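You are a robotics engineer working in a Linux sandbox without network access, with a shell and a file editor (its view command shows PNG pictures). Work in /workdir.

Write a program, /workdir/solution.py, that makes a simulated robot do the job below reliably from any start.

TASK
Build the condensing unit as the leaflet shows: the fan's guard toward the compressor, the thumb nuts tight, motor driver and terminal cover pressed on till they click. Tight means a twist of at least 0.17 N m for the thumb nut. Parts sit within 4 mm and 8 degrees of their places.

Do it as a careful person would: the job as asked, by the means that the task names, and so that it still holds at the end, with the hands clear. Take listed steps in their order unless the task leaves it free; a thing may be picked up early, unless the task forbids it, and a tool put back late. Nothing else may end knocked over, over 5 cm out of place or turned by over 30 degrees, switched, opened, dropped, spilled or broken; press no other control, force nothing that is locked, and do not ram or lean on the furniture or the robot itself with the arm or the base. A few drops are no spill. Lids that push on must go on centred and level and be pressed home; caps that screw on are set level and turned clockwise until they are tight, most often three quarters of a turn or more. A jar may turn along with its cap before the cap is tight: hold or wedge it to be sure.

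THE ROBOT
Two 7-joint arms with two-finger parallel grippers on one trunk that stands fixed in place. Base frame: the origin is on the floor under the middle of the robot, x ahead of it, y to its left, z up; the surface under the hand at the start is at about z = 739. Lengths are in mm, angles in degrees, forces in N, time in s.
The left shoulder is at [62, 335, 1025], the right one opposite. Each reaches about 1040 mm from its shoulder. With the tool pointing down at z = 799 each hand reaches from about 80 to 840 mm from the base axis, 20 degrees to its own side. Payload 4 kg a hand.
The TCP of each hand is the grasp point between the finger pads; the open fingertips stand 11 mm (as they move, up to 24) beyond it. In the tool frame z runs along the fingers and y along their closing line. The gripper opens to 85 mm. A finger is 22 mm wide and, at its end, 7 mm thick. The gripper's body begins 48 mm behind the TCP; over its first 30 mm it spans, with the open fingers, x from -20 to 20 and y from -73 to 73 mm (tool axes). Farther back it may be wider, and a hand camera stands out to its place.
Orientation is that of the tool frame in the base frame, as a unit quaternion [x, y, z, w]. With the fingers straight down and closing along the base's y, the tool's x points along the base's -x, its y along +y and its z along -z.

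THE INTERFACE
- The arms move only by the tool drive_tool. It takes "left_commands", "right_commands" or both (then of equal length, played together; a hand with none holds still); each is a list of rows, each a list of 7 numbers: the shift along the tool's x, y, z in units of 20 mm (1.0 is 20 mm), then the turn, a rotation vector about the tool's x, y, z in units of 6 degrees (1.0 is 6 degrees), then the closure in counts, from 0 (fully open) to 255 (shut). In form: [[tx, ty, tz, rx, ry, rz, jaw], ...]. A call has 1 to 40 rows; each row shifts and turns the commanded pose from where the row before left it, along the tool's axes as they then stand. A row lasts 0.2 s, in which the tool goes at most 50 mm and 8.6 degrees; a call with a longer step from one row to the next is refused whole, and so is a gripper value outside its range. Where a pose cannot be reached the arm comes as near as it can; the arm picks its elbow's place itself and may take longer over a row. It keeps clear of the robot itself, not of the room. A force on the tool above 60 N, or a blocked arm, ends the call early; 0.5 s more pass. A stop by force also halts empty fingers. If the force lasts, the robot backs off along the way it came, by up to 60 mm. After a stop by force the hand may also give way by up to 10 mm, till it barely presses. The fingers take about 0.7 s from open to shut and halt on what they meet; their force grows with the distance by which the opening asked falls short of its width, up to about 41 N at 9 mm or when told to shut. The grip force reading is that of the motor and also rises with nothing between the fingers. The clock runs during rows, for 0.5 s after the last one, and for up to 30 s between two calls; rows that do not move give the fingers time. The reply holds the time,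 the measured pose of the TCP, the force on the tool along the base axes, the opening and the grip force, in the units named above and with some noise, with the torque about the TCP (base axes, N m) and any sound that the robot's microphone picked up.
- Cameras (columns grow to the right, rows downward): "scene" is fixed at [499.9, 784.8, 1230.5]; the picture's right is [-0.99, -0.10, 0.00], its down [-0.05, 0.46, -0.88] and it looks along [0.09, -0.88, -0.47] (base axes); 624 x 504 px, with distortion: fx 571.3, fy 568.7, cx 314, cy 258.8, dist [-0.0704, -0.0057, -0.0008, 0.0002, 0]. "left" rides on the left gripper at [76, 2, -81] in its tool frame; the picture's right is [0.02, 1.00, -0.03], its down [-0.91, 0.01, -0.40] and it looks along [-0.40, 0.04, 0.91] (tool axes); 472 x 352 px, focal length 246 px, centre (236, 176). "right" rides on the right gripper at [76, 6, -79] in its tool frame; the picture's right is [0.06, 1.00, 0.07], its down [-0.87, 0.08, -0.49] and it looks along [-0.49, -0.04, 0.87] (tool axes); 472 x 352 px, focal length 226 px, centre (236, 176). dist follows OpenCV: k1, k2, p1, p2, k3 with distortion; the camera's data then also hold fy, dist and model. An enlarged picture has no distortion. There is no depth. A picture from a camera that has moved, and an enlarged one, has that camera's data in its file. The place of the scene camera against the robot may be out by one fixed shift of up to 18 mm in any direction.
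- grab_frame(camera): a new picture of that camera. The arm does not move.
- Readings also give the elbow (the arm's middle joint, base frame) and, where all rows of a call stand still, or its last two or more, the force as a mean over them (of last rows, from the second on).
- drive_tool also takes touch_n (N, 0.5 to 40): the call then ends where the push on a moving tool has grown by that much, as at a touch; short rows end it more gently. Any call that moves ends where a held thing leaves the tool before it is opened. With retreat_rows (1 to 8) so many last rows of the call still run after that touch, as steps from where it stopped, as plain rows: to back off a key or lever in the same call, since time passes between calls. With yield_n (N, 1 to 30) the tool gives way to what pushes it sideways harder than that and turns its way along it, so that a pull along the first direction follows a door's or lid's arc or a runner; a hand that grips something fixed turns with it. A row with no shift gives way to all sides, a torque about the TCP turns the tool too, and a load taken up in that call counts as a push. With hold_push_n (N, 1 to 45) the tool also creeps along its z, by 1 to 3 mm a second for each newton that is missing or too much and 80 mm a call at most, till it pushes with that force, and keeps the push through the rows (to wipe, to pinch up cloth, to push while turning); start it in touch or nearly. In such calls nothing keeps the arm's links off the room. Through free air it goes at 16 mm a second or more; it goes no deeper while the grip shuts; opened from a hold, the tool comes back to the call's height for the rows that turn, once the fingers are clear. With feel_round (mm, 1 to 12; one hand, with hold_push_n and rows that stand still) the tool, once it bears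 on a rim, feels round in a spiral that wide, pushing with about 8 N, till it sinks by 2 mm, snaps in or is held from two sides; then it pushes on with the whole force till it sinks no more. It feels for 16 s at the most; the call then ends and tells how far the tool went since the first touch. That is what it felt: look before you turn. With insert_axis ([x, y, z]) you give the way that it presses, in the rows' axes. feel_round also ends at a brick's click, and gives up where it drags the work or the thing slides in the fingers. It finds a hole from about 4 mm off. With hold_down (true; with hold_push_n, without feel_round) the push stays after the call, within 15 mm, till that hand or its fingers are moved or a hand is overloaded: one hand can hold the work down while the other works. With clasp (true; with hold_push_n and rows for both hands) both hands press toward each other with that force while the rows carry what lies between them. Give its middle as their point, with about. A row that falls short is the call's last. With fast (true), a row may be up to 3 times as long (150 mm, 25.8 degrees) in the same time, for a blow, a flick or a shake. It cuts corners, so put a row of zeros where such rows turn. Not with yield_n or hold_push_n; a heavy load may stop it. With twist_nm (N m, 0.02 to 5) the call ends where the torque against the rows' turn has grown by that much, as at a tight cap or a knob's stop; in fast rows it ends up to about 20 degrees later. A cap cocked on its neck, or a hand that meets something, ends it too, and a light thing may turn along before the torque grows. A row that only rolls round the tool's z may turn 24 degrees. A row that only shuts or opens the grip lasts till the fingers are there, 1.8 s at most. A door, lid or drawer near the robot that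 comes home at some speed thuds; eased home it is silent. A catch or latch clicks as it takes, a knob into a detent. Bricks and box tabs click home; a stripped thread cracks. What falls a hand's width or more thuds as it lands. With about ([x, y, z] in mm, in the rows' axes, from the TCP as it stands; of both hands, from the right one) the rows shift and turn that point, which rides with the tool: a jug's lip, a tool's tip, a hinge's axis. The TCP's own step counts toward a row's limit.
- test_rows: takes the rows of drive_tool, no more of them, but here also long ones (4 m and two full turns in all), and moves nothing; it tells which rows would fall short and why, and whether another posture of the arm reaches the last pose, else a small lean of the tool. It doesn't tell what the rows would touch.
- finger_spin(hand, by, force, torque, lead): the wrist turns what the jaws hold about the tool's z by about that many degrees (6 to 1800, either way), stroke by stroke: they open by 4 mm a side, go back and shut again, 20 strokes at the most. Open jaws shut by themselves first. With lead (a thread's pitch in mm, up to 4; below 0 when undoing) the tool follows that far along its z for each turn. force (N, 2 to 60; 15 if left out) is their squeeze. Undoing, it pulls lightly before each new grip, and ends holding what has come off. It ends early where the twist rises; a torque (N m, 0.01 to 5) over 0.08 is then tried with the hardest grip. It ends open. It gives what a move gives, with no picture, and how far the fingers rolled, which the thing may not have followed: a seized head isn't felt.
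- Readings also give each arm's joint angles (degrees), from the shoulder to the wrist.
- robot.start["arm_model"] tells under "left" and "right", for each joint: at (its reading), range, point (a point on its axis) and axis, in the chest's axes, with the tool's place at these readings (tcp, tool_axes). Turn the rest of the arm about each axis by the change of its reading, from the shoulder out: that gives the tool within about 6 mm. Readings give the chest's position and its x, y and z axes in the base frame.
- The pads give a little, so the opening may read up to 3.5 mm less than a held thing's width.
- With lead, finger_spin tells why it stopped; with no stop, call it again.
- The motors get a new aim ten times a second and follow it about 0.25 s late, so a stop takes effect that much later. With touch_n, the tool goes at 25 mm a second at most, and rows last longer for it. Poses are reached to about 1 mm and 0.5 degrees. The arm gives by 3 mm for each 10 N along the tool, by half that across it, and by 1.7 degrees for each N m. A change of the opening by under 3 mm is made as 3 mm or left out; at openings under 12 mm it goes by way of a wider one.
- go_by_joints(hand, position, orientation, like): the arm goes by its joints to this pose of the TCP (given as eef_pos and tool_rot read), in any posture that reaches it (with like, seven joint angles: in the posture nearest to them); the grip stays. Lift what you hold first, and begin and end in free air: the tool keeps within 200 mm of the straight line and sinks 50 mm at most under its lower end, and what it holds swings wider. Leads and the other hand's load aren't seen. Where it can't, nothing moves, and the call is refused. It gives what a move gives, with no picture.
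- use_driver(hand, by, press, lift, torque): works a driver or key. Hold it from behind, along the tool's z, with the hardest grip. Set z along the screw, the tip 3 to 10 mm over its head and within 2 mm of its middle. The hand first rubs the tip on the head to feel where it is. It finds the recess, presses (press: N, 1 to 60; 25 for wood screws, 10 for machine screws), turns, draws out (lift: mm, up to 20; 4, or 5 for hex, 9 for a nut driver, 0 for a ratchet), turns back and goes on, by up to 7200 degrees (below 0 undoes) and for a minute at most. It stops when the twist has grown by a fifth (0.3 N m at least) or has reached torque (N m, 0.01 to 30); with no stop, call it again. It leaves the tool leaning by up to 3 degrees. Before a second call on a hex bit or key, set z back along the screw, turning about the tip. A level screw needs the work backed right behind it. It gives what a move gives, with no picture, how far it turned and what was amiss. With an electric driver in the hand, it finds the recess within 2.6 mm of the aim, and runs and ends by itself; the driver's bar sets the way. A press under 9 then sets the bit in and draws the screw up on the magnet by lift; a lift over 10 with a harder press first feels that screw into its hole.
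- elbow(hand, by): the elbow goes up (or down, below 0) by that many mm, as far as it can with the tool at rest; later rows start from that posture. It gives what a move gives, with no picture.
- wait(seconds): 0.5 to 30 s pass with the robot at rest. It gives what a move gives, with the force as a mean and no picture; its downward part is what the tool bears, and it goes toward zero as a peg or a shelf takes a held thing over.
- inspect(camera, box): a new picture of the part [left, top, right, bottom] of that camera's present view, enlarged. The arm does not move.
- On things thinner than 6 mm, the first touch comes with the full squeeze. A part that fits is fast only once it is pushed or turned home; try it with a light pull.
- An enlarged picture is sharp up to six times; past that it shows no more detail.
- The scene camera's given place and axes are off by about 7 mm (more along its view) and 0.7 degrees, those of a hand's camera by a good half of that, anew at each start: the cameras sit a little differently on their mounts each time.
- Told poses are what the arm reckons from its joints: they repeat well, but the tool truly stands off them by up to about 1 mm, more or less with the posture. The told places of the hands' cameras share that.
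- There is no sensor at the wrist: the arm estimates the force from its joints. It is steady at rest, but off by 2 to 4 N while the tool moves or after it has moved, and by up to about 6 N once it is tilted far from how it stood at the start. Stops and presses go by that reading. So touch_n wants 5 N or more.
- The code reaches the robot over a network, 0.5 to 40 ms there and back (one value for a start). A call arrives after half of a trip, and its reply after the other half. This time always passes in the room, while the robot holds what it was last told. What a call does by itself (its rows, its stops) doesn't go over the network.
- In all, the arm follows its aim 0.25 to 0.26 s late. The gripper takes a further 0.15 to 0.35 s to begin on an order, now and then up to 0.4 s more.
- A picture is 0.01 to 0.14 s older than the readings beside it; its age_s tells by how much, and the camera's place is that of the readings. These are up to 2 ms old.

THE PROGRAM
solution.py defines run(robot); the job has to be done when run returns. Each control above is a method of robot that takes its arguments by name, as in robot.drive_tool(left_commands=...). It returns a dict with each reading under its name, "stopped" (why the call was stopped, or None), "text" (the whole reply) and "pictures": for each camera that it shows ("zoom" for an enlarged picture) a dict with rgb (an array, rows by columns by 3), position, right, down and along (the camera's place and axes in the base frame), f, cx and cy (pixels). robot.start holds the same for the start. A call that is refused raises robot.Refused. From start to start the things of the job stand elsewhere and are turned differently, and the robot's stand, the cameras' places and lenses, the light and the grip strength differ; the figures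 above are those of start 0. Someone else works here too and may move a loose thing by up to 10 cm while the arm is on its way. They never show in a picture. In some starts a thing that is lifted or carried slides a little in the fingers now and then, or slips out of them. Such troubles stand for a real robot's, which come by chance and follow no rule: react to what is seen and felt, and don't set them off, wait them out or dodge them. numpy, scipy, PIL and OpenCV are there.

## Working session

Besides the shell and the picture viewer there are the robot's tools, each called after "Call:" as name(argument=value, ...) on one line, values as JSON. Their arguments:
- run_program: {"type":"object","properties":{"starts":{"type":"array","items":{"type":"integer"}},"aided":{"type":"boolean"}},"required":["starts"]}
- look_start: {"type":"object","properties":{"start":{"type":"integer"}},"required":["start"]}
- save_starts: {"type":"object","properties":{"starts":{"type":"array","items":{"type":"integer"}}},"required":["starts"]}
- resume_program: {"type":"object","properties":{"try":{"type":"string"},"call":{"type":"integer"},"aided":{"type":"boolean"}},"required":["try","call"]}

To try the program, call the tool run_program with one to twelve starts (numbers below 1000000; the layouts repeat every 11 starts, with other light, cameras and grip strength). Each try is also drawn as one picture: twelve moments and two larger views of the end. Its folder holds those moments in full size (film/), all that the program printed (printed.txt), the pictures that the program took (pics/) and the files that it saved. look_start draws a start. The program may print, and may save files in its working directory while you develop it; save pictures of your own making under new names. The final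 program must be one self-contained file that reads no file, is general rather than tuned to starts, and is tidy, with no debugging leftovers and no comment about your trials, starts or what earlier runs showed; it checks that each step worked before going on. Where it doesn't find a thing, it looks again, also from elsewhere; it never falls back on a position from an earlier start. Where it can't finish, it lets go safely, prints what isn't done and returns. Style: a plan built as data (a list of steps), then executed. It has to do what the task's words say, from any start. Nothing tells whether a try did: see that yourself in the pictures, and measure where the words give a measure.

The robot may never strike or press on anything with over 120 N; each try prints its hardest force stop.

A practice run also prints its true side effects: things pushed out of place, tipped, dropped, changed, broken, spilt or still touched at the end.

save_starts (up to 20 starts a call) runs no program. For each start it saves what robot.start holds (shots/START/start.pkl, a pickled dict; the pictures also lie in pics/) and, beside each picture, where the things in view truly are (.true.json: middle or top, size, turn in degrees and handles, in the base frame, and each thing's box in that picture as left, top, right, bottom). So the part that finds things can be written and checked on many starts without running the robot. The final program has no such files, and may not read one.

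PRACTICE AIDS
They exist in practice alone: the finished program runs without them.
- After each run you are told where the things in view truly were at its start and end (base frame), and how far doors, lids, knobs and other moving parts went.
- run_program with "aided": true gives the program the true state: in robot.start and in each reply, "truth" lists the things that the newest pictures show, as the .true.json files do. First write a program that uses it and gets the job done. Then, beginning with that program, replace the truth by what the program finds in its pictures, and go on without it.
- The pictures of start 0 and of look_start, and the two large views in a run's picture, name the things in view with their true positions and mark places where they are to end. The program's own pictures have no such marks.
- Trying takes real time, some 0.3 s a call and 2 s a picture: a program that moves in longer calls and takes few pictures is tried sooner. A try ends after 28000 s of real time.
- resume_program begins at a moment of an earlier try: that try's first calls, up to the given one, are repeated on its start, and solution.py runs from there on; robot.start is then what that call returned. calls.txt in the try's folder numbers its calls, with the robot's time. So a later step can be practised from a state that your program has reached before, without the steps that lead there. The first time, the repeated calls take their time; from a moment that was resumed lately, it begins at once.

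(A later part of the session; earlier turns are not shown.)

```bash
cd /workdir && cat src/40_arm.py src/50_bench.py
```

```text
# ---------------------------------------------------------------- an arm

EASY_MOMENT = 33.8      # N m that a shoulder lifts briskly, the arm's own weight included


def pointing(at, bearing, tilt=0.0, lean=0.0):
    """The tool pointing down with its camera toward the bearing; tilt swings the fingers that way too."""
    return pose(at, bearing, roll=lean) @ pose(pitch=-tilt, roll=180)


def backed(tool, by):
    return tool @ pose((0, 0, -by))


class Arm:
    """One arm with its gripper and its camera."""

    def __init__(self, robot, name):
        self.robot, self.name = robot, name
        self.side = 1 if name == "left" else -1
        model = robot.start["arm_model"][name]
        joints = np.array([*model["point"], model["tcp"]])
        self.shoulder = np.r_[joints[0, :2], joints[1, 2]] + robot.start["chest position"]
        self.upper, self.fore, self.hand = (norm(joints[k + 2] - joints[k]) for k in (1, 3, 5))
        self.longest = self.upper + self.fore - 9
        self.home = pointing(self.shoulder + (330, 130 * self.side, 0), 20 * self.side)
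        self.opening = WIDE
        self.load, self.hold = None, np.eye(4)
        self.clicked = False
        self.note(robot.start)
        picture = self.robot.grab_frame(camera=name)["pictures"][name]
        self.lens = View(picture)
        self.mount = inv(self.tool) @ self.lens.frame
        self.correction = np.eye(4)
        self.views = []

    def note(self, reply):
        self.reply = reply
        self.tool = pose(reply[self.name + "_eef_pos"])
        self.tool[:3, :3] = Rotation.from_quat(reply[self.name + "_tool_rot"]).as_matrix()
        self.gap = reply[self.name + "_finger_gap"]
        self.force = np.array(reply[self.name + "_ft_force"])
        self.torque = np.array(reply[self.name + "_wrist_torque"])
        self.clicked |= bool(re.search("heard.*(snap|click)", reply["text"]))
        if self.load:
            self.load.frame = self.tool @ self.hold
        return reply

    @property
    def grips(self):
        return self.reply[self.name + "_finger_force"] > 4 and self.gap > self.opening + 1

    @property
    def wound(self):
        """Whether the joints have strayed far from the posture with the elbow up."""
        return np.abs(self.reply[self.name + "_joint angles"] - self.posture(self.tool)).max() > 35

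    def take(self, thing):
        """From now on the thing rides with the tool."""
        self.load, self.hold = thing, inv(self.tool) @ thing.frame

    def vantage(self, place, height=300.0, lean=0.0):
        """A tool frame from which the camera looks down on a place, past the fingers; with a lean, from one side."""
        way = (place - self.shoulder) * (1, 1, 0)
        out = np.clip(norm(way) - 0.4 * height, 450, 800)
        return pose(place, heading(way), roll=lean) @ pointing((out - norm(way), 0, height), 0, 38)

    def wrist(self, tools):
        return tools[..., :3, 3] - self.hand * tools[..., :3, 2] - self.shoulder

    def posture(self, tools):
        """The joint angles that give these tool frames with the elbow up."""
        tools = np.reshape(tools, (-1, 4, 4))
        wrist = self.wrist(tools)
        span = np.linalg.norm(wrist, axis=1)
        bend = np.arccos(np.clip((span ** 2 - self.upper ** 2 - self.fore ** 2) / (2 * self.upper * self.fore), -1, 1))
        turn = np.arctan2(wrist[:, 1], wrist[:, 0])
        dip = np.arccos(wrist[:, 2] / span) - np.arctan2(np.sin(bend), self.upper / self.fore + np.cos(bend))
        m = Rotation.from_euler("ZY", np.c_[turn, dip + bend]).inv().as_matrix() @ tools[:, :3, :3]
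        angles = np.c_[-turn, dip, 0 * dip, bend, np.arctan2(m[:, 1, 2], m[:, 0, 2]),
                       np.arccos(np.clip(m[:, 2, 2], -1, 1)), np.arctan2(-m[:, 2, 1], m[:, 2, 0])]
        return np.degrees(angles) * self.side ** np.arange(1, 8)

    def strain(self, tools, weight=0.0):
        """How awkward each tool frame is with a load of that weight (N): 0 if easy, infinite if out of reach."""
        tools = np.reshape(tools, (-1, 4, 4))
        _, dip, _, bend, swivel, wrist, roll = np.abs(self.posture(tools)).T
        out = np.linalg.norm(tools[:, :2, 3] - self.shoulder[:2], axis=1) / 1000
        moment = 16.4 * np.sin(np.radians(dip)) + 6.1 * np.sin(np.radians(dip + bend)) + (11.9 + weight) * out
        strain = np.maximum([(36 - bend) / 6, (25 - wrist) / 6, 3 * (moment - EASY_MOMENT)], 0).sum(0)
        able = (bend > 18) & (bend < 140) & (wrist > 10) & (wrist < 114) & (roll < 160) & (swivel < 120)
        return np.where(able, strain + (roll / 110) ** 2, np.inf)

    def within_reach(self, tool):
        """The tool frame, drawn toward the shoulder if it is too far out."""
        wrist = self.wrist(tool)
        excess = max(norm(wrist[:2]) - np.sqrt(self.longest ** 2 - wrist[2] ** 2) + 1, 0)
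        return pose(-excess * unit(wrist * (1, 1, 0))) @ tool

    def swing(self, start, goal):
        """Tool frames from start to goal; the wrist goes straight and rolls the way that its range allows."""
        ends = [self.wrist(start), self.wrist(goal)]
        bearings = [heading(tool[:3, 0]) for tool in (start, goal)]
        first, last = (heading(end) + wrap(bearing - heading(end)) for end, bearing in zip(ends, bearings))
        tilts = [untwist(inv(pointing(tool[:3, 3], bearing)) @ tool) for tool, bearing in zip((start, goal), bearings)]
        for righting in (0, 4):     # the hand rights itself on the way if the wrist would pass through straight
            angle = abs(last - first) + norm(tilts[1] - tilts[0]) + righting * norm(tilts[0] + tilts[1]) / 4
            tools = []
            for t in np.linspace(0, 1, int(norm(ends[1] - ends[0]) / 25 + angle / 8) + 2):
                tilt = (tilts[0] + t * (tilts[1] - tilts[0])) * (1 - righting * t * (1 - t))
                tool = pointing((0, 0, 0), first + t * (last - first)) @ twist(tilt)
                tool[:3, 3] = self.shoulder + ends[0] + t * (ends[1] - ends[0]) + self.hand * tool[:3, 2]
                tool[2, 3] = start[2, 3] + t * (goal[2, 3] - start[2, 3])
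                tools.append(tool)
            if np.abs(self.posture(tools)[:, 4]).max() < 125:
                break
        return np.array(tools)

    def row(self, step=np.zeros(6)):
        return [float(x) for x in (*step[:3] / 20, *step[3:] / 6, np.clip(3 * (WIDE - self.opening), 0, 255))]

    def drive(self, rows, **options):
        for first in range(0, len(rows), 40):
            self.note(self.robot.drive_tool(**{self.name + "_commands": rows[first:first + 40]}, **options))
            if self.reply["stopped"]:
                return False
        return True

    def move(self, *tools, pace=40.0, rest=0, **options):
        """Goes through the tool frames at `pace` mm a row; tells whether it got through without a stop."""
        rows, here = [], self.tool
        for tool in tools:
            whole, start = untwist(inv(here) @ tool), here
            count = int(max(norm(whole[:3]) / pace, norm(whole[3:]) / min(8.3, pace))) + 1
            for k in range(count):
                there = start @ twist(whole * (k + 1) / count)
                rows.append(self.row(untwist(inv(here) @ there)))
                here = there
        return self.drive(rows + [self.row()] * rest, **options)

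    def rest(self, rows=2):
        self.drive([self.row()] * rows)

    def set_opening(self, opening):
        self.opening = float(np.clip(opening, 0, WIDE))
        self.rest(2)

    def unwind(self):
        """Goes home by the joints, which leaves the elbow up and the wrist in the middle of its range."""
        self.note(self.robot.go_by_joints(
            hand=self.name, position=self.home[:3, 3].tolist(), like=self.posture(self.home)[0].tolist(),
            orientation=Rotation.from_matrix(self.home[:3, :3]).as_quat().tolist()))

    def look(self, points=None, margin=8.0):
        """A view enlarged round the points, or the camera's whole view."""
        self.lens.frame = self.tool @ self.mount @ self.correction
        size = self.lens.size
        middle = half = size / 2
        if points is not None:
            pixels = self.lens.project(points)
            border = margin * self.lens.f / self.lens.depth(points).mean()
            low, high = np.clip([pixels.min(0) - border, pixels.max(0) + border], 0, size)
            half = half * max(((high - low) / size).max(), 1 / 6)
            middle = np.clip((low + high) / 2, half, size - half)
        box = np.rint([*middle - half, *middle + half]).astype(int).tolist()
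        picture = self.robot.inspect(camera=self.name, box=box)["pictures"]["zoom"]
        View.last = round(self.gap)  # DEV
        return View(picture, self.correction, [(fingers_mesh(round(self.gap)), self.tool)])

    def look_at_pads(self):
        """Views of the two finger pads, in the tool's frame."""
        corners = np.array(list(itertools.product((-11, 11), (self.gap / 2, self.gap / 2 + 7), (-27, 12))))
        views = [self.look(carry(self.tool, corners * (1, side, 1)), 10) for side in (-1, 1)]
        for view in views:
            view.frame = inv(self.tool) @ view.frame
            view.covers = [(fingers_mesh(round(self.gap), pads=False), np.eye(4))]
        return views

    def correct(self, change):
        """Moves the camera on the hand, in the views that are kept too."""
        self.correction = self.correction @ change
        for view in self.views:
            view.frame = view.frame @ change

    def calibrate(self, views):
        """Finds how the camera really sits on the hand, from where it sees the finger pads."""
        pads, camera = pads_mesh(self.gap), self.mount
        best = 0.6, np.eye(4)
        for shift in itertools.product((0, -5, 5), repeat=3):
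            seen = camera @ pose(shift) @ inv(camera)
            seen = fit(pads, seen, views, [], (6, 6, 6, 0.3, 0.3, 0.3, 0), (4, 3, 2, 1.5, 1), camera)
            seen = fit(pads, seen, views, [], (3, 3, 3, 2, 2, 2, 0), (1, 0.5, 0.3, 0.2, 0.1), camera)
            best = max(best, (support(pads, seen, views, []), seen), key=itemgetter(0))
            if best[0] > 0.88:
                break
        self.correct(inv(camera) @ inv(best[1]) @ camera)
        dev("calibration", self.name, best[0], untwist(self.correction))  # DEV
        snap("pads", views[:2], [(pads, best[1])])  # DEV


# ---------------------------------------------------------------- what stands on the bench

PROOF = 0.55    # the share of a thing's edges that has to show


@dataclass(eq=False)
class Thing:
    kind: Kind
    frame: np.ndarray       # with the scale
    seat: object = None     # where it sits in the unit
    fast: bool = False      # clicked home or screwed tight
    fallen: bool = False    # it left the fingers unseen

    @property
    def at(self):
        return self.frame[:3, 3]

    @property
    def middle(self):
        return carry(self.frame, self.kind.mesh.middle)

    @property
    def points(self):
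        return carry(self.frame, self.kind.points)

    @property
    def corners(self):
        return carry(self.frame, self.kind.mesh.corners)


class Bench:
    """Where everything is, and how the arms get about among it."""

    def __init__(self, robot):
        self.arms = [Arm(robot, name) for name in ("left", "right")]
        self.level, self.scale = 739.0, None
        self.things = []
        self.ground = []    # places where things have stood

    def add(self, kind, frame):
        self.things.append(Thing(kind, frame))
        self.ground.append(self.things[-1].middle[:2])
        return self.things[-1]

    def all(self, kind):
        return [thing for thing in self.things if thing.kind is kind]

    def first(self, kind):
        if not self.all(kind):
            raise Trouble(f"the {kind.name} was not found")
        return self.all(kind)[0]

    def solids(self, *but):
        return [(thing.kind.mesh, thing.frame) for thing in self.things if thing not in but]

    def obstacles(self, *but):
        return np.concatenate([[(0, 0, self.level)]] + [thing.points for thing in self.things if thing not in but])

    def free_spots(self, thing, stance):
        """Places on the bench with room for a thing in that stance and for the fingers, the handiest first."""
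        pan = self.first(PAN)
        hull = cv2.convexHull(np.array([*self.ground, *pan.corners[:, :2] * 0.8 + pan.at[:2] * 0.2], np.float32))
        spots = np.array([(x, y, self.level) for x in range(300, 1000, 20) for y in range(-1000, 1000, 20)
                          if cv2.pointPolygonTest(hull, (x, y), True) > 15])
        radius = np.linalg.norm(carry(stance, thing.kind.points)[:, :2], axis=1).max()
        room = cKDTree(self.obstacles(thing)[:, :2]).query(spots[:, :2])[0] - radius
        near, onward, *out = (np.linalg.norm((spots - place)[:, :2], axis=1)
                              for place in (thing.middle, pan.at, *[arm.shoulder for arm in self.arms]))
        costs = near + onward / 2 + 3 * np.maximum(np.min(out, 0) - 600, 0) + 5 * np.maximum(60 - room, 0)
        chosen = []
        for k in np.argsort(costs):
            if room[k] > 25 and all(norm(spots[k] - spot) > 50 for spot in chosen):
                chosen.append(spots[k])
        return chosen

    def shift(self, thing, frame):
        """Notes a thing's new frame; the pan takes along what is built on it."""
        change = frame @ inv(thing.frame)
        for other in self.things:
            if other is thing or (other.seat and thing.kind is PAN):
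                other.frame = change @ other.frame

    def skyline(self, arm):
        """A function that tells how high a tool frame has to be for the hand and its load to clear everything."""
        def cells(points):
            return tuple(np.clip(points[:, :2] // 10 + 150, 0, 299).astype(int).T)

        def height(tool):
            placed = carry(tool, body)
            return tool[2, 3] + (tops[cells(placed)] - placed[:, 2]).max() + (20 if arm.load else 45)

        obstacles, tops = self.obstacles(arm.load), np.full((300, 300), self.level)
        np.maximum.at(tops, cells(obstacles), obstacles[:, 2])
        tops = cv2.dilate(tops, cv2.getStructuringElement(cv2.MORPH_ELLIPSE, (7, 7)))
        body = hand_points(round(max(arm.gap, arm.opening)))
        if arm.load:
            body = np.r_[body, carry(arm.hold, arm.load.kind.points)]
        return height

    def route(self, arm, goal):
        """Tool frames up, and then across and down to the goal. A load is carried no higher than it has to be."""
        def at(tool, z):
            return arm.within_reach(raised(tool, z - tool[2, 3]))

        height, ends = self.skyline(arm), (arm.tool, goal)
        across = arm.swing(*ends)
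        needs = np.array([max(tool[2, 3], height(tool), height(at(tool, height(tool)))) for tool in across])
        apart = np.abs(np.subtract.outer(*[np.arange(len(across))] * 2))
        heights = (needs - (25 if arm.load else 6) * np.maximum(apart - 1, 0)).max(1)
        up, down = ([at(tool, z) for z in np.linspace(tool[2, 3], top, 4)] for tool, top in zip(ends, heights[[0, -1]]))
        return up[1:], [*map(at, across[1:], heights[1:]), *down[2:0:-1], goal]

    def travel(self, arm, goal):
        for other in self.arms:
            if other is not arm and not other.load:
                self.park(other)
        self.follow(arm, goal)

    def park(self, arm):
        if norm(arm.tool[:3, 3] - arm.home[:3, 3]) > 20:
            self.follow(arm, arm.home)
            if arm.wound:
                arm.unwind()

    def follow(self, arm, goal):
        up, onward = self.route(arm, goal)
        for tools in [up, onward] if arm.load and arm.load.kind.weight else [up + onward]:
            through = arm.move(*tools, pace=30 if arm.load else 45, rest=2)
            if through and norm(arm.tool[:3, 3] - tools[-1][:3, 3]) > 4:
                dev("short", untwist(inv(tools[-1]) @ arm.tool))  # DEV
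                through = arm.move(tools[-1], rest=2) and arm.tool[2, 3] > tools[-1][2, 3] - 10
            if not through:
                raise Trouble(f"the {arm.name} arm was stopped on its way")

    def nearer_arm(self, place):
        return min(self.arms, key=lambda arm: norm(arm.shoulder - place))

    def overlook(self, place, height=300.0, slack=130.0, lean=0.0):
        """Brings the nearer arm's camera over a place, unless it is there already; gives that arm."""
        arm = self.nearer_arm(place)
        goal, arm.opening = arm.within_reach(arm.vantage(np.r_[place[:2], self.level], height, lean)), WIDE
        if norm(untwist(inv(arm.tool) @ goal) * (1, 1, 1, 4, 4, 4)) > slack:
            self.travel(arm, goal)
        return arm

    def sight(self, arm, thing, radius=7.0, turn=2.0):
        """Measures a resting thing near where it was; tells whether it is there."""
        views, others = [arm.look(thing.corners, radius + 2)], self.solids(thing)
        share, frame = locate(thing.kind, [thing.frame], views, others, radius, turn)
        dev("sight", thing.kind.name, frame[:3, 3], heading(frame[:, 0]), "moved", untwist(inv(rigid(thing.frame)) @ rigid(frame)), "support", share)  # DEV
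        snap(thing.kind.name, views, [(thing.kind.mesh, frame)], others, thing.frame)  # DEV
        if share > PROOF:
            self.shift(thing, frame)
        return share > PROOF

    def sight_load(self, arm):
        """Measures how a thing lies in the fingers, in which it may have slid; tells whether it is there."""
        thing = arm.load
        mesh, others = thing.kind.mesh, self.solids(thing)
        views = [arm.look(thing.corners, 5)]
        pivot = arm.tool @ pose((0, 0, fingertip(arm.gap) - 8))
        frame = fit(mesh, thing.frame, views, others, (2, 0.5, 0.15, 0.5, 1.5, 1.5, 0), pivot=pivot)
        share = support(mesh, frame, views, others)
        drops, swings, rounds = (5, 0, 6) if share > 0.75 else (25, 90, 40)
        slides = [raised(thing.frame, -drop) for drop in np.arange(0, drops, 1.5)]
        slides += [pivot @ pose(pitch=swing) @ inv(pivot) @ thing.frame for swing in range(-swings, swings, 3)]
        slid = roam(mesh, slides, views, others, (3, 0.4, 2, 4, 3, 2), rounds, pivot)
        dev("in hand", thing.kind.name, untwist(inv(pivot) @ frame @ inv(thing.frame) @ pivot), "support", share, "slid" if slid[0] > share + 0.06 else "", untwist(inv(pivot) @ slid[1] @ inv(thing.frame) @ pivot), slid[0])  # DEV
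        if slid[0] > share + 0.06:
            share, frame = slid
        snap("held " + thing.kind.name, views, [(mesh, frame)], others, thing.frame)  # DEV
        if share > PROOF:
            thing.frame = frame
            arm.take(thing)
        return share > PROOF
```

```bash
cd /workdir && cat src/55_search.py src/60_grips.py src/80_plan.py
```

```text
# ---------------------------------------------------------------- finding things

STOCK = {PAN: 1, COMPRESSOR: 1, DRIVER: 1, RECEIVER: 1, FAN: 1, CONDENSER: 1, LIQUID_PIPE: 1, DISCHARGE_PIPE: 1,
         MOUNT: 3, COVER: 1, NUT: 3}
SMALL = (MOUNT, COVER, NUT)
BOARDED = (RECEIVER, CONDENSER, LIQUID_PIPE, DISCHARGE_PIPE)
POCKET = pose((0, 0, 6))
FLOORS = 0, 6, 12, 15   # the bench, the board's pockets, the pan, the board
AREA = (230, -1030), (1100, 1030)


def lacking(bench, kind):
    return STOCK[kind] - len(bench.all(kind))


def survey(bench, bearings, out, calibrate=False):
    """Both arms look over the bench from high up."""
    for arm in bench.arms:
        arm.views, pads = [], []
        for bearing in np.multiply(bearings, arm.side):
            bench.travel(arm, pointing(arm.shoulder + carry(pose(yaw=bearing), (out, 0, 70)), bearing, 38))
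            arm.views.append(arm.look())
            pads += arm.look_at_pads() if calibrate else []
        if calibrate:
            arm.calibrate(pads)


def colour_map(bench):
    return ColourMap([view for arm in bench.arms for view in arm.views], bench.level, *AREA)


def find_pan(bench):
    """Looks for the pan while its size isn't known; tells whether it was found."""
    for _, frame in colour_map(bench).candidates(PAN, np.eye(4), 6):
        views = [bench.overlook(frame[:3, 3]).look(carry(frame, PAN.mesh.corners), 45)]
        frames = [sized(turned(frame, flip + yaw), scale)
                  for flip in (0, 180) for yaw in np.linspace(-12, 12, 11) for scale in (0.92, 0.96, 1, 1.04, 1.08)]
        frames = [fit(PAN.mesh, frame, views, [], (5, 5, 0, 0, 0, 3, 3), (5, 3, 2, 1, 0.6))
                  for _, frame in seek(PAN.mesh, frames, views, [], 45, 5)[:6]]
        share, frame = best_of(PAN.mesh, frames, views, [])
        dev("pan", share, frame[:3, 3], scale_of(frame)); snap("pan", views, [(PAN.mesh, frame)])  # DEV
        if share > 0.5:
            bench.add(PAN, frame)
            return True
    return False


def triangulate(views, frame):
    """From a far and a near view of the pan: its frame, and the turn that would set the camera right."""
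    frames = [fit(PAN.mesh, seek(PAN.mesh, [frame], [view], [], 8, 2)[0][1], [view], [], (5, 5, 9, 1, 1, 3, 0),
                  (3, 2, 1, 0.6, 0.4, 0.3)) for view in views]
    far, near = (carry(inv(rigid(seen)), view.eye)[2] for view, seen in zip(views, frames))
    drop = views[0].eye[2] - views[1].eye[2]
    ratio = drop / (far - near)
    places = [view.eye + ratio * (seen[:3, 3] - view.eye) for view, seen in zip(views, frames)]
    normal = unit(frames[0][:3, 2]) + unit(frames[1][:3, 2]) + 2 * unit(drop * UP + places[1] - places[0])
    return sized(pose(places[1], heading(frames[1][:, 0])), ratio * scale_of(frame)), np.cross(unit(normal), UP)


def gauge(bench):
    """Measures the size of the parts and the height of the bench, and levels both cameras by the pan."""
    pan, frames = bench.first(PAN), []
    for arm in sorted(bench.arms, key=lambda arm: norm(arm.shoulder - pan.at)):
        bench.travel(arm, arm.vantage(pan.at))
        arm.views.append(arm.look(pan.corners, 10))
        if not arm.move(arm.vantage(pan.at, 140), rest=2):
            raise Trouble("something is in the way over the pan")
        arm.views.append(arm.look(pan.corners, 10))
        _, turn = triangulate(arm.views[-2:], pan.frame)
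        camera, pivot = arm.views[-1].frame, pose(arm.tool[:3, 3])
        arm.correct(inv(camera) @ pivot @ twist([0, 0, 0, *np.degrees(turn)]) @ inv(pivot) @ camera)
        frames.append(triangulate(arm.views[-2:], pan.frame)[0])
        dev("gauge", arm.name, np.degrees(turn), frames[-1][:3, 3], 100 * scale_of(frames[-1]))  # DEV
        arm.move(arm.vantage(pan.at))
    mean = np.mean(frames, axis=0)
    bench.level, bench.scale = mean[2, 3], scale_of(mean)
    pan.frame = sized(pose(mean[:3, 3], heading(mean[:, 0])), bench.scale)


def ring_contrast(view, frame, others):
    """How clearly the bright rings of the guard show on the side of the fan that its x points to; 0.25 if unseen."""
    radii, angles = np.meshgrid((12, 21, 30, 39), np.radians(np.r_[-60:60:4, 120:240:4]))
    inner, ring, outer = (carry(frame, np.c_[np.full(r.size, 13.5), (r * np.cos(angles)).ravel(),
                                             46 + (r * np.sin(angles)).ravel()]) for r in (radii - 3, radii, radii + 3))
    shown = view.shows(ring, [(FAN.mesh, frame), *others])
    ratio = (view.brightness(ring) + 20) / (np.maximum(view.brightness(inner), view.brightness(outer)) + 20)
    return ((ratio[shown] > 1.15).sum() + 5) / (shown.sum() + 20)


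def find_guard(bench, fan):
    """Looks at both sides of the fan and turns its frame so that x points to the guard."""
    frames = [fan.frame, fan.frame @ pose(yaw=180)]
    views = [bench.overlook(fan.middle + 150 * frame[:3, 0], 240, 40).look(fan.corners) for frame in frames]
    contrasts = [ring_contrast(view, frame, bench.solids(fan)) for view, frame in zip(views, frames)]
    dev("guard", np.array(contrasts)); snap("guard", views, [(FAN.mesh, fan.frame)], bench.solids(fan))  # DEV
    fan.frame = frames[np.argmax(contrasts)]


def find_board(bench, condenser):
    """The board that the condenser stands in."""
    frame = condenser.frame @ inv(POCKET)
    views = [bench.overlook(condenser.at).look(carry(frame, BOARD.mesh.corners), 15)]
    share, frame = locate(BOARD, [frame], views, bench.solids(), 16, 2)
    dev("board", share)  # DEV
    if share > 0.4:
        bench.add(BOARD, frame)


def note_find(bench, share, frame, kind):
    if share > 0.62 and lacking(bench, kind):
        thing = bench.add(kind, frame)
        if kind is FAN:
            find_guard(bench, thing)
        if kind is CONDENSER and not bench.all(BOARD):
            find_board(bench, thing)


def rivals(kind):
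    return SMALL if kind in SMALL else [kind]


def as_laid_out(bench, kind):
    return [kind.stance(bench.scale) @ (POCKET if kind in BOARDED else np.eye(4))]


def any_way(bench, kind):
    """The stances in which a part may have come to rest: on the bench, or on the pan or the board."""
    return [raised(kind.stance(bench.scale, *rest), floor) for rest in {UPRIGHT, *kind.rests} for floor in (0, 12)]


def glance(bench, kind, frame):
    """Takes a closer look where a part seems to stand as it was laid out, and notes what is there."""
    views = [bench.overlook(frame[:3, 3]).look(carry(frame, kind.mesh.corners), 20)]
    frames = [turned(frame, yaw) for yaw in ((0, 120, 240) if kind is COMPRESSOR else [0])]
    best = max(((*locate(rival, frames, views, bench.solids(), 20, 18), rival) for rival in rivals(kind)),
               key=itemgetter(0))
    dev("glance", best[2].name, best[1][:3, 3], heading(best[1][:, 0]), best[0]); snap("find " + best[2].name, views, [(best[2].mesh, best[1])], bench.solids(), frames[0])  # DEV
    note_find(bench, *best)


def settled(bench, kind, frame):
    """A frame that is nearly upright, or nearly on a floor, made just so."""
    if tilt_of(frame) < 4:
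        frame = sized(pose(carry(frame, kind.mesh.middle), heading(frame[:, 0])), bench.scale) @ pose(-kind.mesh.middle)
    rise = min(bench.level + bench.scale * np.array(FLOORS) - kind.bottom(frame), key=abs)
    return raised(frame, rise) if rise > -3 else frame


def work_out(bench, kind, place, frames, views):
    """How a part lies near a place, in one of the frames or any other way: (support, frame)."""
    others = bench.solids()
    stances = [pose((*place[:2], bench.level)) @ stance for stance in any_way(bench, kind)]
    found = [locate(kind, [frame], views, [], 24, turn) for group, turn in ((frames, 8), (stances, 180))
             for frame in group]
    seeds = sorted((frame for _, frame in found), key=lambda frame: support(kind.mesh, frame, views, [], others))[-4:]
    share, frame = roam(kind.mesh, seeds, views, [], (4, 4, 5, 7, 7, 5), 12)
    if share < 0.8:
        share, frame = roam(kind.mesh, [frame], views, [], (7, 7, 8, 14, 14, 10), 60)
    plain = support(kind.mesh, frame, views, [], others) > 0.4 and kind.bottom(frame) > bench.level - 5
    dev("  work out", kind.name, share, support(kind.mesh, frame, views, others), support(kind.mesh, frame, views, [], others), kind.bottom(frame) - bench.level, tilt_of(frame))  # DEV
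    return plain * support(kind.mesh, frame, views, others), settled(bench, kind, frame)


def examine(bench, kind, frame):
    """Looks from three sides where a part may have come to rest, at or under a frame, and notes what is there."""
    place, radius = carry(frame, kind.mesh.middle), norm(kind.mesh.high - kind.mesh.middle)
    frames = [raised(frame, -drop) for drop in np.arange(0, min(kind.bottom(frame) - bench.level + 4, 90), 9)]
    ring = lathe([(radius + 15, 0)], "", pose((*place[:2], bench.level)), 8)[0][0]
    region = np.concatenate([ring, *[carry(frame, kind.mesh.corners) for frame in frames]])
    views = [bench.overlook(place, 260, 40, lean).look(region) for lean in (-24, 0, 24)]
    best = max(((*work_out(bench, rival, place, frames, views), rival) for rival in rivals(kind)
                if lacking(bench, rival)), key=itemgetter(0))
    dev("examine", kind.name, place, "->", best[2].name, carry(best[1], best[2].mesh.middle), "tilt", tilt_of(best[1]), "bottom", best[2].bottom(best[1]) - bench.level, "support", best[0]); snap("examine " + best[2].name, views, [(best[2].mesh, best[1])], bench.solids(), frame)  # DEV
    note_find(bench, *best)


def search(bench, stances, check):
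    """Checks for all that is lacking, where the arms' views show its colours."""
    colours = colour_map(bench)
    for kind in STOCK:
        if lacking(bench, kind):
            colours.blank(bench.solids(*bench.all(BOARD)))
            hints = [thing.at for thing in bench.things if {kind, thing.kind} <= {BOARD, *BOARDED} and not thing.seat]
            count, places = 3 + 2 * lacking(bench, kind), []
            found = [one for stance in stances(bench, kind)
                     for one in colours.candidates(kind, stance, count, hints * (check is glance))]
            for _, frame in sorted(found, key=itemgetter(0), reverse=True):
                place = carry(frame, kind.mesh.middle)
                known = [*places, *[thing.middle for thing in bench.things if thing.kind not in (PAN, BOARD)]]
                if lacking(bench, kind) and len(places) < count and all(norm(place - old) > 20 for old in known):
                    dev("  colour", kind.name, place, _)  # DEV
                    places.append(place)
                    check(bench, kind, frame)


def prepare(bench):
    """Finds the pan, the measures and the parts."""
    bench.things = []
    for arm in bench.arms:
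        arm.unwind()
    survey(bench, (45, 10, -25), 500, calibrate=True)
    if not find_pan(bench):
        survey(bench, (60, 30, 0, -30), 640)
        find_pan(bench)
    gauge(bench)
    search(bench, as_laid_out, glance)


def take_stock(bench, place):
    """Checks the things round a place, and looks for what is lacking: first there, then all over the bench."""
    pan = bench.first(PAN)
    arm = bench.overlook(pan.at)
    if not bench.sight(arm, pan):
        bench.sight(arm, pan, 110, 30)
    loose = [thing for thing in bench.things if thing.kind not in (PAN, BOARD) and not thing.fast
             and not (thing.seat and thing.seat.entry > 10) and (thing.fallen or norm((thing.at - place)[:2]) < 250)]
    lost = [thing for thing in sorted(loose, key=lambda thing: thing.at[1])
            if thing.fallen or not bench.sight(bench.overlook(thing.middle), thing)]
    bench.things = [thing for thing in bench.things if thing not in lost]
    for thing in lost:
        examine(bench, thing.kind, thing.frame)
    for arm in bench.arms:
        arm.views = []
    if any(lacking(bench, kind) for kind in STOCK):
        for aside in ((-70, -130, 0), (60, 0, 0), (-70, 130, 0)):
            arm = bench.overlook(place + aside, slack=40)
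            arm.views.append(arm.look())
        search(bench, any_way, examine)
    if any(lacking(bench, kind) for kind in STOCK):
        survey(bench, (55, 30, 5, -25), 600)
        search(bench, any_way, examine)


# ---------------------------------------------------------------- choosing a grip

MEETING = 220   # the height over the bench at which one hand gives a part to the other
# How much wider than a part the fingers open, how far off the pads' middle they take it, and what that costs.
MANNERS = (16, 0, 0), (7, 0, 15), (7, 7, 20), (7, -7, 20)


@dataclass
class Grip:
    cost: float
    arm: Arm
    turn: np.ndarray            # how the thing will be turned against the frame that it is brought to
    take: np.ndarray = None     # the tool's frame on the thing
    handle: Handle = None
    opening: float = WIDE       # of the fingers, as they go round it


def grip_on(handle, scale, bearing, tilt, lean=0.0):
    """The tool's frame on a part that stands at the origin."""
    slant = np.radians(abs(wrap(tilt, 90)))
    beyond = (handle.depth * scale - 6.1 * np.sin(slant) - 4.9 * (1 - np.cos(slant))) / np.cos(slant)
    tool = pointing(np.multiply(handle.at, scale), bearing, tilt, lean)
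    return backed(tool, fingertip(handle.width * scale) - min(beyond, 22))


@lru_cache(maxsize=None)
def holds_on(kind, number, scale, offset):
    """All the tool frames on one of a part's handles in which only the pads touch the part, at its nominal size."""
    handle = kind.handles[number]
    holds = [grip_on(handle, scale, *way) @ pose((offset, 0, 0))
             for way in itertools.product(handle.bearings, range(0, 360, 6), handle.leans)]
    holds = [hold for hold in holds if hand_clearance(hold, handle.width * scale + 8, kind.points * scale) > 1]
    return sized(pose(), 1 / scale) @ np.reshape(holds, (-1, 4, 4))


def lookout(tool, rise):
    """Where the hand waits and looks before it goes down to the tool frame."""
    return backed(raised(tool, rise), 45)


class Access:
    """How well an arm gets at a thing in some frame, with each hold and each turn that leaves it looking the same."""

    def __init__(self, bench, arm, thing, frame, holds, gap, rise, beside=()):
        kind, self.arm, self.holds, self.gap, self.rise = thing.kind, arm, holds, gap, rise
        bottom, points = kind.bottom(frame), np.concatenate([bench.obstacles(thing), *beside])
        near = np.linalg.norm(points[:, :2] - frame[:2, 3], axis=1) < 400
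        self.points = points[near & (points[:, 2] > min(bottom + 1.5, bench.level + 40))]
        self.tools = frame @ kind.turns @ holds[:, None]
        tools, body = self.tools.reshape(-1, 4, 4), hand_points(round(gap))
        heights = tools[:, 2, :3] @ body.T + tools[:, 2, 3:] - min(bottom, bench.level + 16)
        clear = (heights > np.where(body[:, 2] > -30, 1, 8)).all(1) & (tools[:, 2, 2] < -0.25)
        tools, weight = tools[clear], kind.weight * bench.scale ** 3
        costs = np.full(len(clear), np.inf)
        costs[clear] = np.maximum(arm.strain(tools, weight), arm.strain(raised(tools, rise), weight))
        if bottom < bench.level + MEETING - 30:
            costs[clear] += 3.6 * np.arccos(np.minimum(-tools[:, 2, 2], 1)) + 2.5 * np.abs(tools[:, 2, 1])
        self.costs = costs.reshape(self.tools.shape[:2])
        self.least, self.turns = self.costs.min(1), {}

    def best_turn(self, hold):
        """For one of the holds: the least cost, now with the things round it, and that turn."""
        if hold not in self.turns:
            best = np.inf, 0
            for turn in np.argsort(self.costs[hold]):
                cost, tool = self.costs[hold, turn], self.tools[hold, turn]
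                if cost < best[0] and hand_clearance(tool, self.gap, self.points) > 1.5:
                    stages = tool, backed(tool, 25), raised(tool, self.rise), lookout(tool, self.rise)
                    room = min(hand_clearance(stage, self.gap, self.points) for stage in stages)
                    best = min(best, (cost + (max(14 - room, 0) / 4) ** 2 if room > 1.5 else np.inf, turn))
            self.least[hold], self.turns[hold] = best
        return self.least[hold], self.turns[hold]


class Grips:
    """The ways to take a thing that is in some frame."""

    def __init__(self, bench, thing, frame, handles=(0,), arms=None):
        self.bench, self.thing, self.ways = bench, thing, []
        self.start = frame  # DEV
        for (play, offset, fee), number, arm in itertools.product(MANNERS, handles, arms or bench.arms):
            handle, holds = thing.kind.handles[number], holds_on(thing.kind, number, bench.scale, offset)
            gap = min(handle.width * bench.scale + play, WIDE)
            self.ways.append((fee + number, handle, Access(bench, arm, thing, frame, holds, gap, handle.lift)))

    def best(self, end, entry=10, beside=()):
        """The grip that suits best to bring it to a frame, clear of the further sets of points beside that; or None."""
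        best, least = None, np.inf
        for fee, handle, here in self.ways:
            holds = np.flatnonzero(here.least + fee < least)
            if len(holds):
                there = Access(self.bench, here.arm, self.thing, end, here.holds[holds],
                               handle.width * self.bench.scale + 8, entry + 10, beside)
                for bound, k in sorted(zip(here.least[holds] + there.least + fee, itertools.count())):
                    if bound < least and here.best_turn(holds[k])[0] < least:
                        (taking, first), (putting, second) = here.best_turn(holds[k]), there.best_turn(k)
                        if taking + putting + fee < least:
                            least, (first, second) = taking + putting + fee, self.thing.kind.turns[[first, second]]
                            best = Grip(least, here.arm, second @ inv(first), first @ there.holds[k], handle, here.gap)
                            best.note = (here.arm.name, fee, *[round(180 - tilt_of(t)) * (1 if t[2, 0] > -.01 else -1) for t in (self.start @ best.take, end @ second @ there.holds[k])], round(float((end @ second @ there.holds[k])[2, 1]), 1), round(float(taking), 1), round(float(putting), 1))  # DEV
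        return best


def keep_grip(bench, arm, end):
    """The grip that an arm has on its load, if that can bring it to a frame; or None."""
    cost, turn = Access(bench, arm, arm.load, end, inv(arm.hold)[None], arm.gap + 8, 20).best_turn(0)
    return Grip(cost, arm, arm.load.kind.turns[turn]) if np.isfinite(cost) else None


# ---------------------------------------------------------------- the plan

def is_measured(bench):
    return bench.scale is not None


def is_within_reach(bench):
    if not is_measured(bench) or sum(nut.fast for nut in bench.all(NUT)) == len(STUDS):
        return is_measured(bench)
    return all(best_stroke(bench, bench.first(PAN).frame, stud, 3)[0] > 30 for stud in STUDS)


def is_seated(bench, seat):
    return seat.part(bench) is not None


def is_fast(bench, seat):
    return is_seated(bench, seat) and seat.part(bench).fast


def on(host, *points):
    return [(host, point) for point in points]


MOUNT_SEATS = [Seat(MOUNT, 31, on(PAN, (*stud, 12))) for stud in STUDS]
COMPRESSOR_PLACE = Seat(COMPRESSOR, 15, on(PAN, *[(*stud, 28) for stud in STUDS]))
NUT_SEATS = [Seat(NUT, 4, on(PAN, (*stud, 39.5))) for stud in STUDS]
DRIVER_SEAT = Seat(DRIVER, 8, on(PAN, (77, -76, 12), (147, -76, 12)))
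COVER_SEAT = Seat(COVER, 9, on(COMPRESSOR, (11, -6, 83)))
FAN_SEAT = Seat(FAN, 18, on(PAN, (-75, -26, 12), (-75, 66, 12)))
RECEIVER_SEAT = Seat(RECEIVER, 20, on(PAN, (-22, -68, 12)))
CONDENSER_SEAT = Seat(CONDENSER, 20, on(PAN, (-109, -40, 12), (-109, 80, 12)))
LIQUID_SEAT = Seat(LIQUID_PIPE, 10, on(CONDENSER, (0, -60, 120)) + on(RECEIVER, (0, 0, 120)))
DISCHARGE_SEAT = Seat(DISCHARGE_PIPE, 10, on(CONDENSER, (0, 60, 120)) + on(COMPRESSOR, (-16, 8, 104)))

# Each step: its name, what does it, what tells that it is done, and the seat that these two are given.
PLAN = [
    ("find the base pan and the parts", prepare, is_measured),
    *[(f"set mount {k}", install, is_seated, seat) for k, seat in enumerate(MOUNT_SEATS, 1)],
    ("bring the studs within reach", draw_near, is_within_reach),
    ("set the compressor", install, is_seated, COMPRESSOR_PLACE),
    *[(f"set thumb nut {k}", install, is_seated, seat) for k, seat in enumerate(NUT_SEATS, 1)],
    *[(f"tighten thumb nut {k}", tighten, is_fast, seat) for k, seat in enumerate(NUT_SEATS, 1)],
    ("set the motor driver", install, is_seated, DRIVER_SEAT),
    ("press the motor driver home", press_home, is_fast, DRIVER_SEAT),
    ("set the terminal cover", install, is_seated, COVER_SEAT),
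    ("press the terminal cover home", press_home, is_fast, COVER_SEAT),
    ("set the fan", install, is_seated, FAN_SEAT),
    ("set the receiver", install, is_seated, RECEIVER_SEAT),
    ("set the condenser", install, is_seated, CONDENSER_SEAT),
    ("set the liquid pipe", install, is_seated, LIQUID_SEAT),
    ("set the discharge pipe", install, is_seated, DISCHARGE_SEAT),
]
ATTEMPTS = 7


def open_steps(bench):
    return [(name, action, arguments) for name, action, done, *arguments in PLAN if not done(bench, *arguments)]


def recover(bench):
    """After a trouble: frees the hands, and looks how things stand where it happened."""
    place = max(bench.arms, key=lambda arm: norm(arm.tool - arm.home)).tool[:3, 3]
    free_hands(bench)
    if is_measured(bench):
        take_stock(bench, place)


def run(robot):
    robot = Spy(robot)  # DEV
    bench, attempts = Bench(robot), Counter()
    resume(bench)  # DEV
    while (steps := open_steps(bench)) and attempts[steps[0][0]] < ATTEMPTS:
        name, action, arguments = steps[0]
        attempts[name] += 1
        checkpoint(bench, name)  # DEV
        try:
            action(bench, *arguments)
        except (Trouble, robot.Refused) as trouble:
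            print(f"Trouble with '{name}': {trouble}.")
            dev("TROUBLE", trouble); checkpoint(bench, "trouble")  # DEV
            with suppress(Trouble, robot.Refused):
                recover(bench)
    for arm in sorted(bench.arms, key=lambda arm: -norm(arm.tool - arm.home)):
        with suppress(Trouble, robot.Refused):
            bench.park(arm)
    print("Not done: " + "; ".join(name for name, *_ in steps) + "." if steps else "The condensing unit is built.")
```

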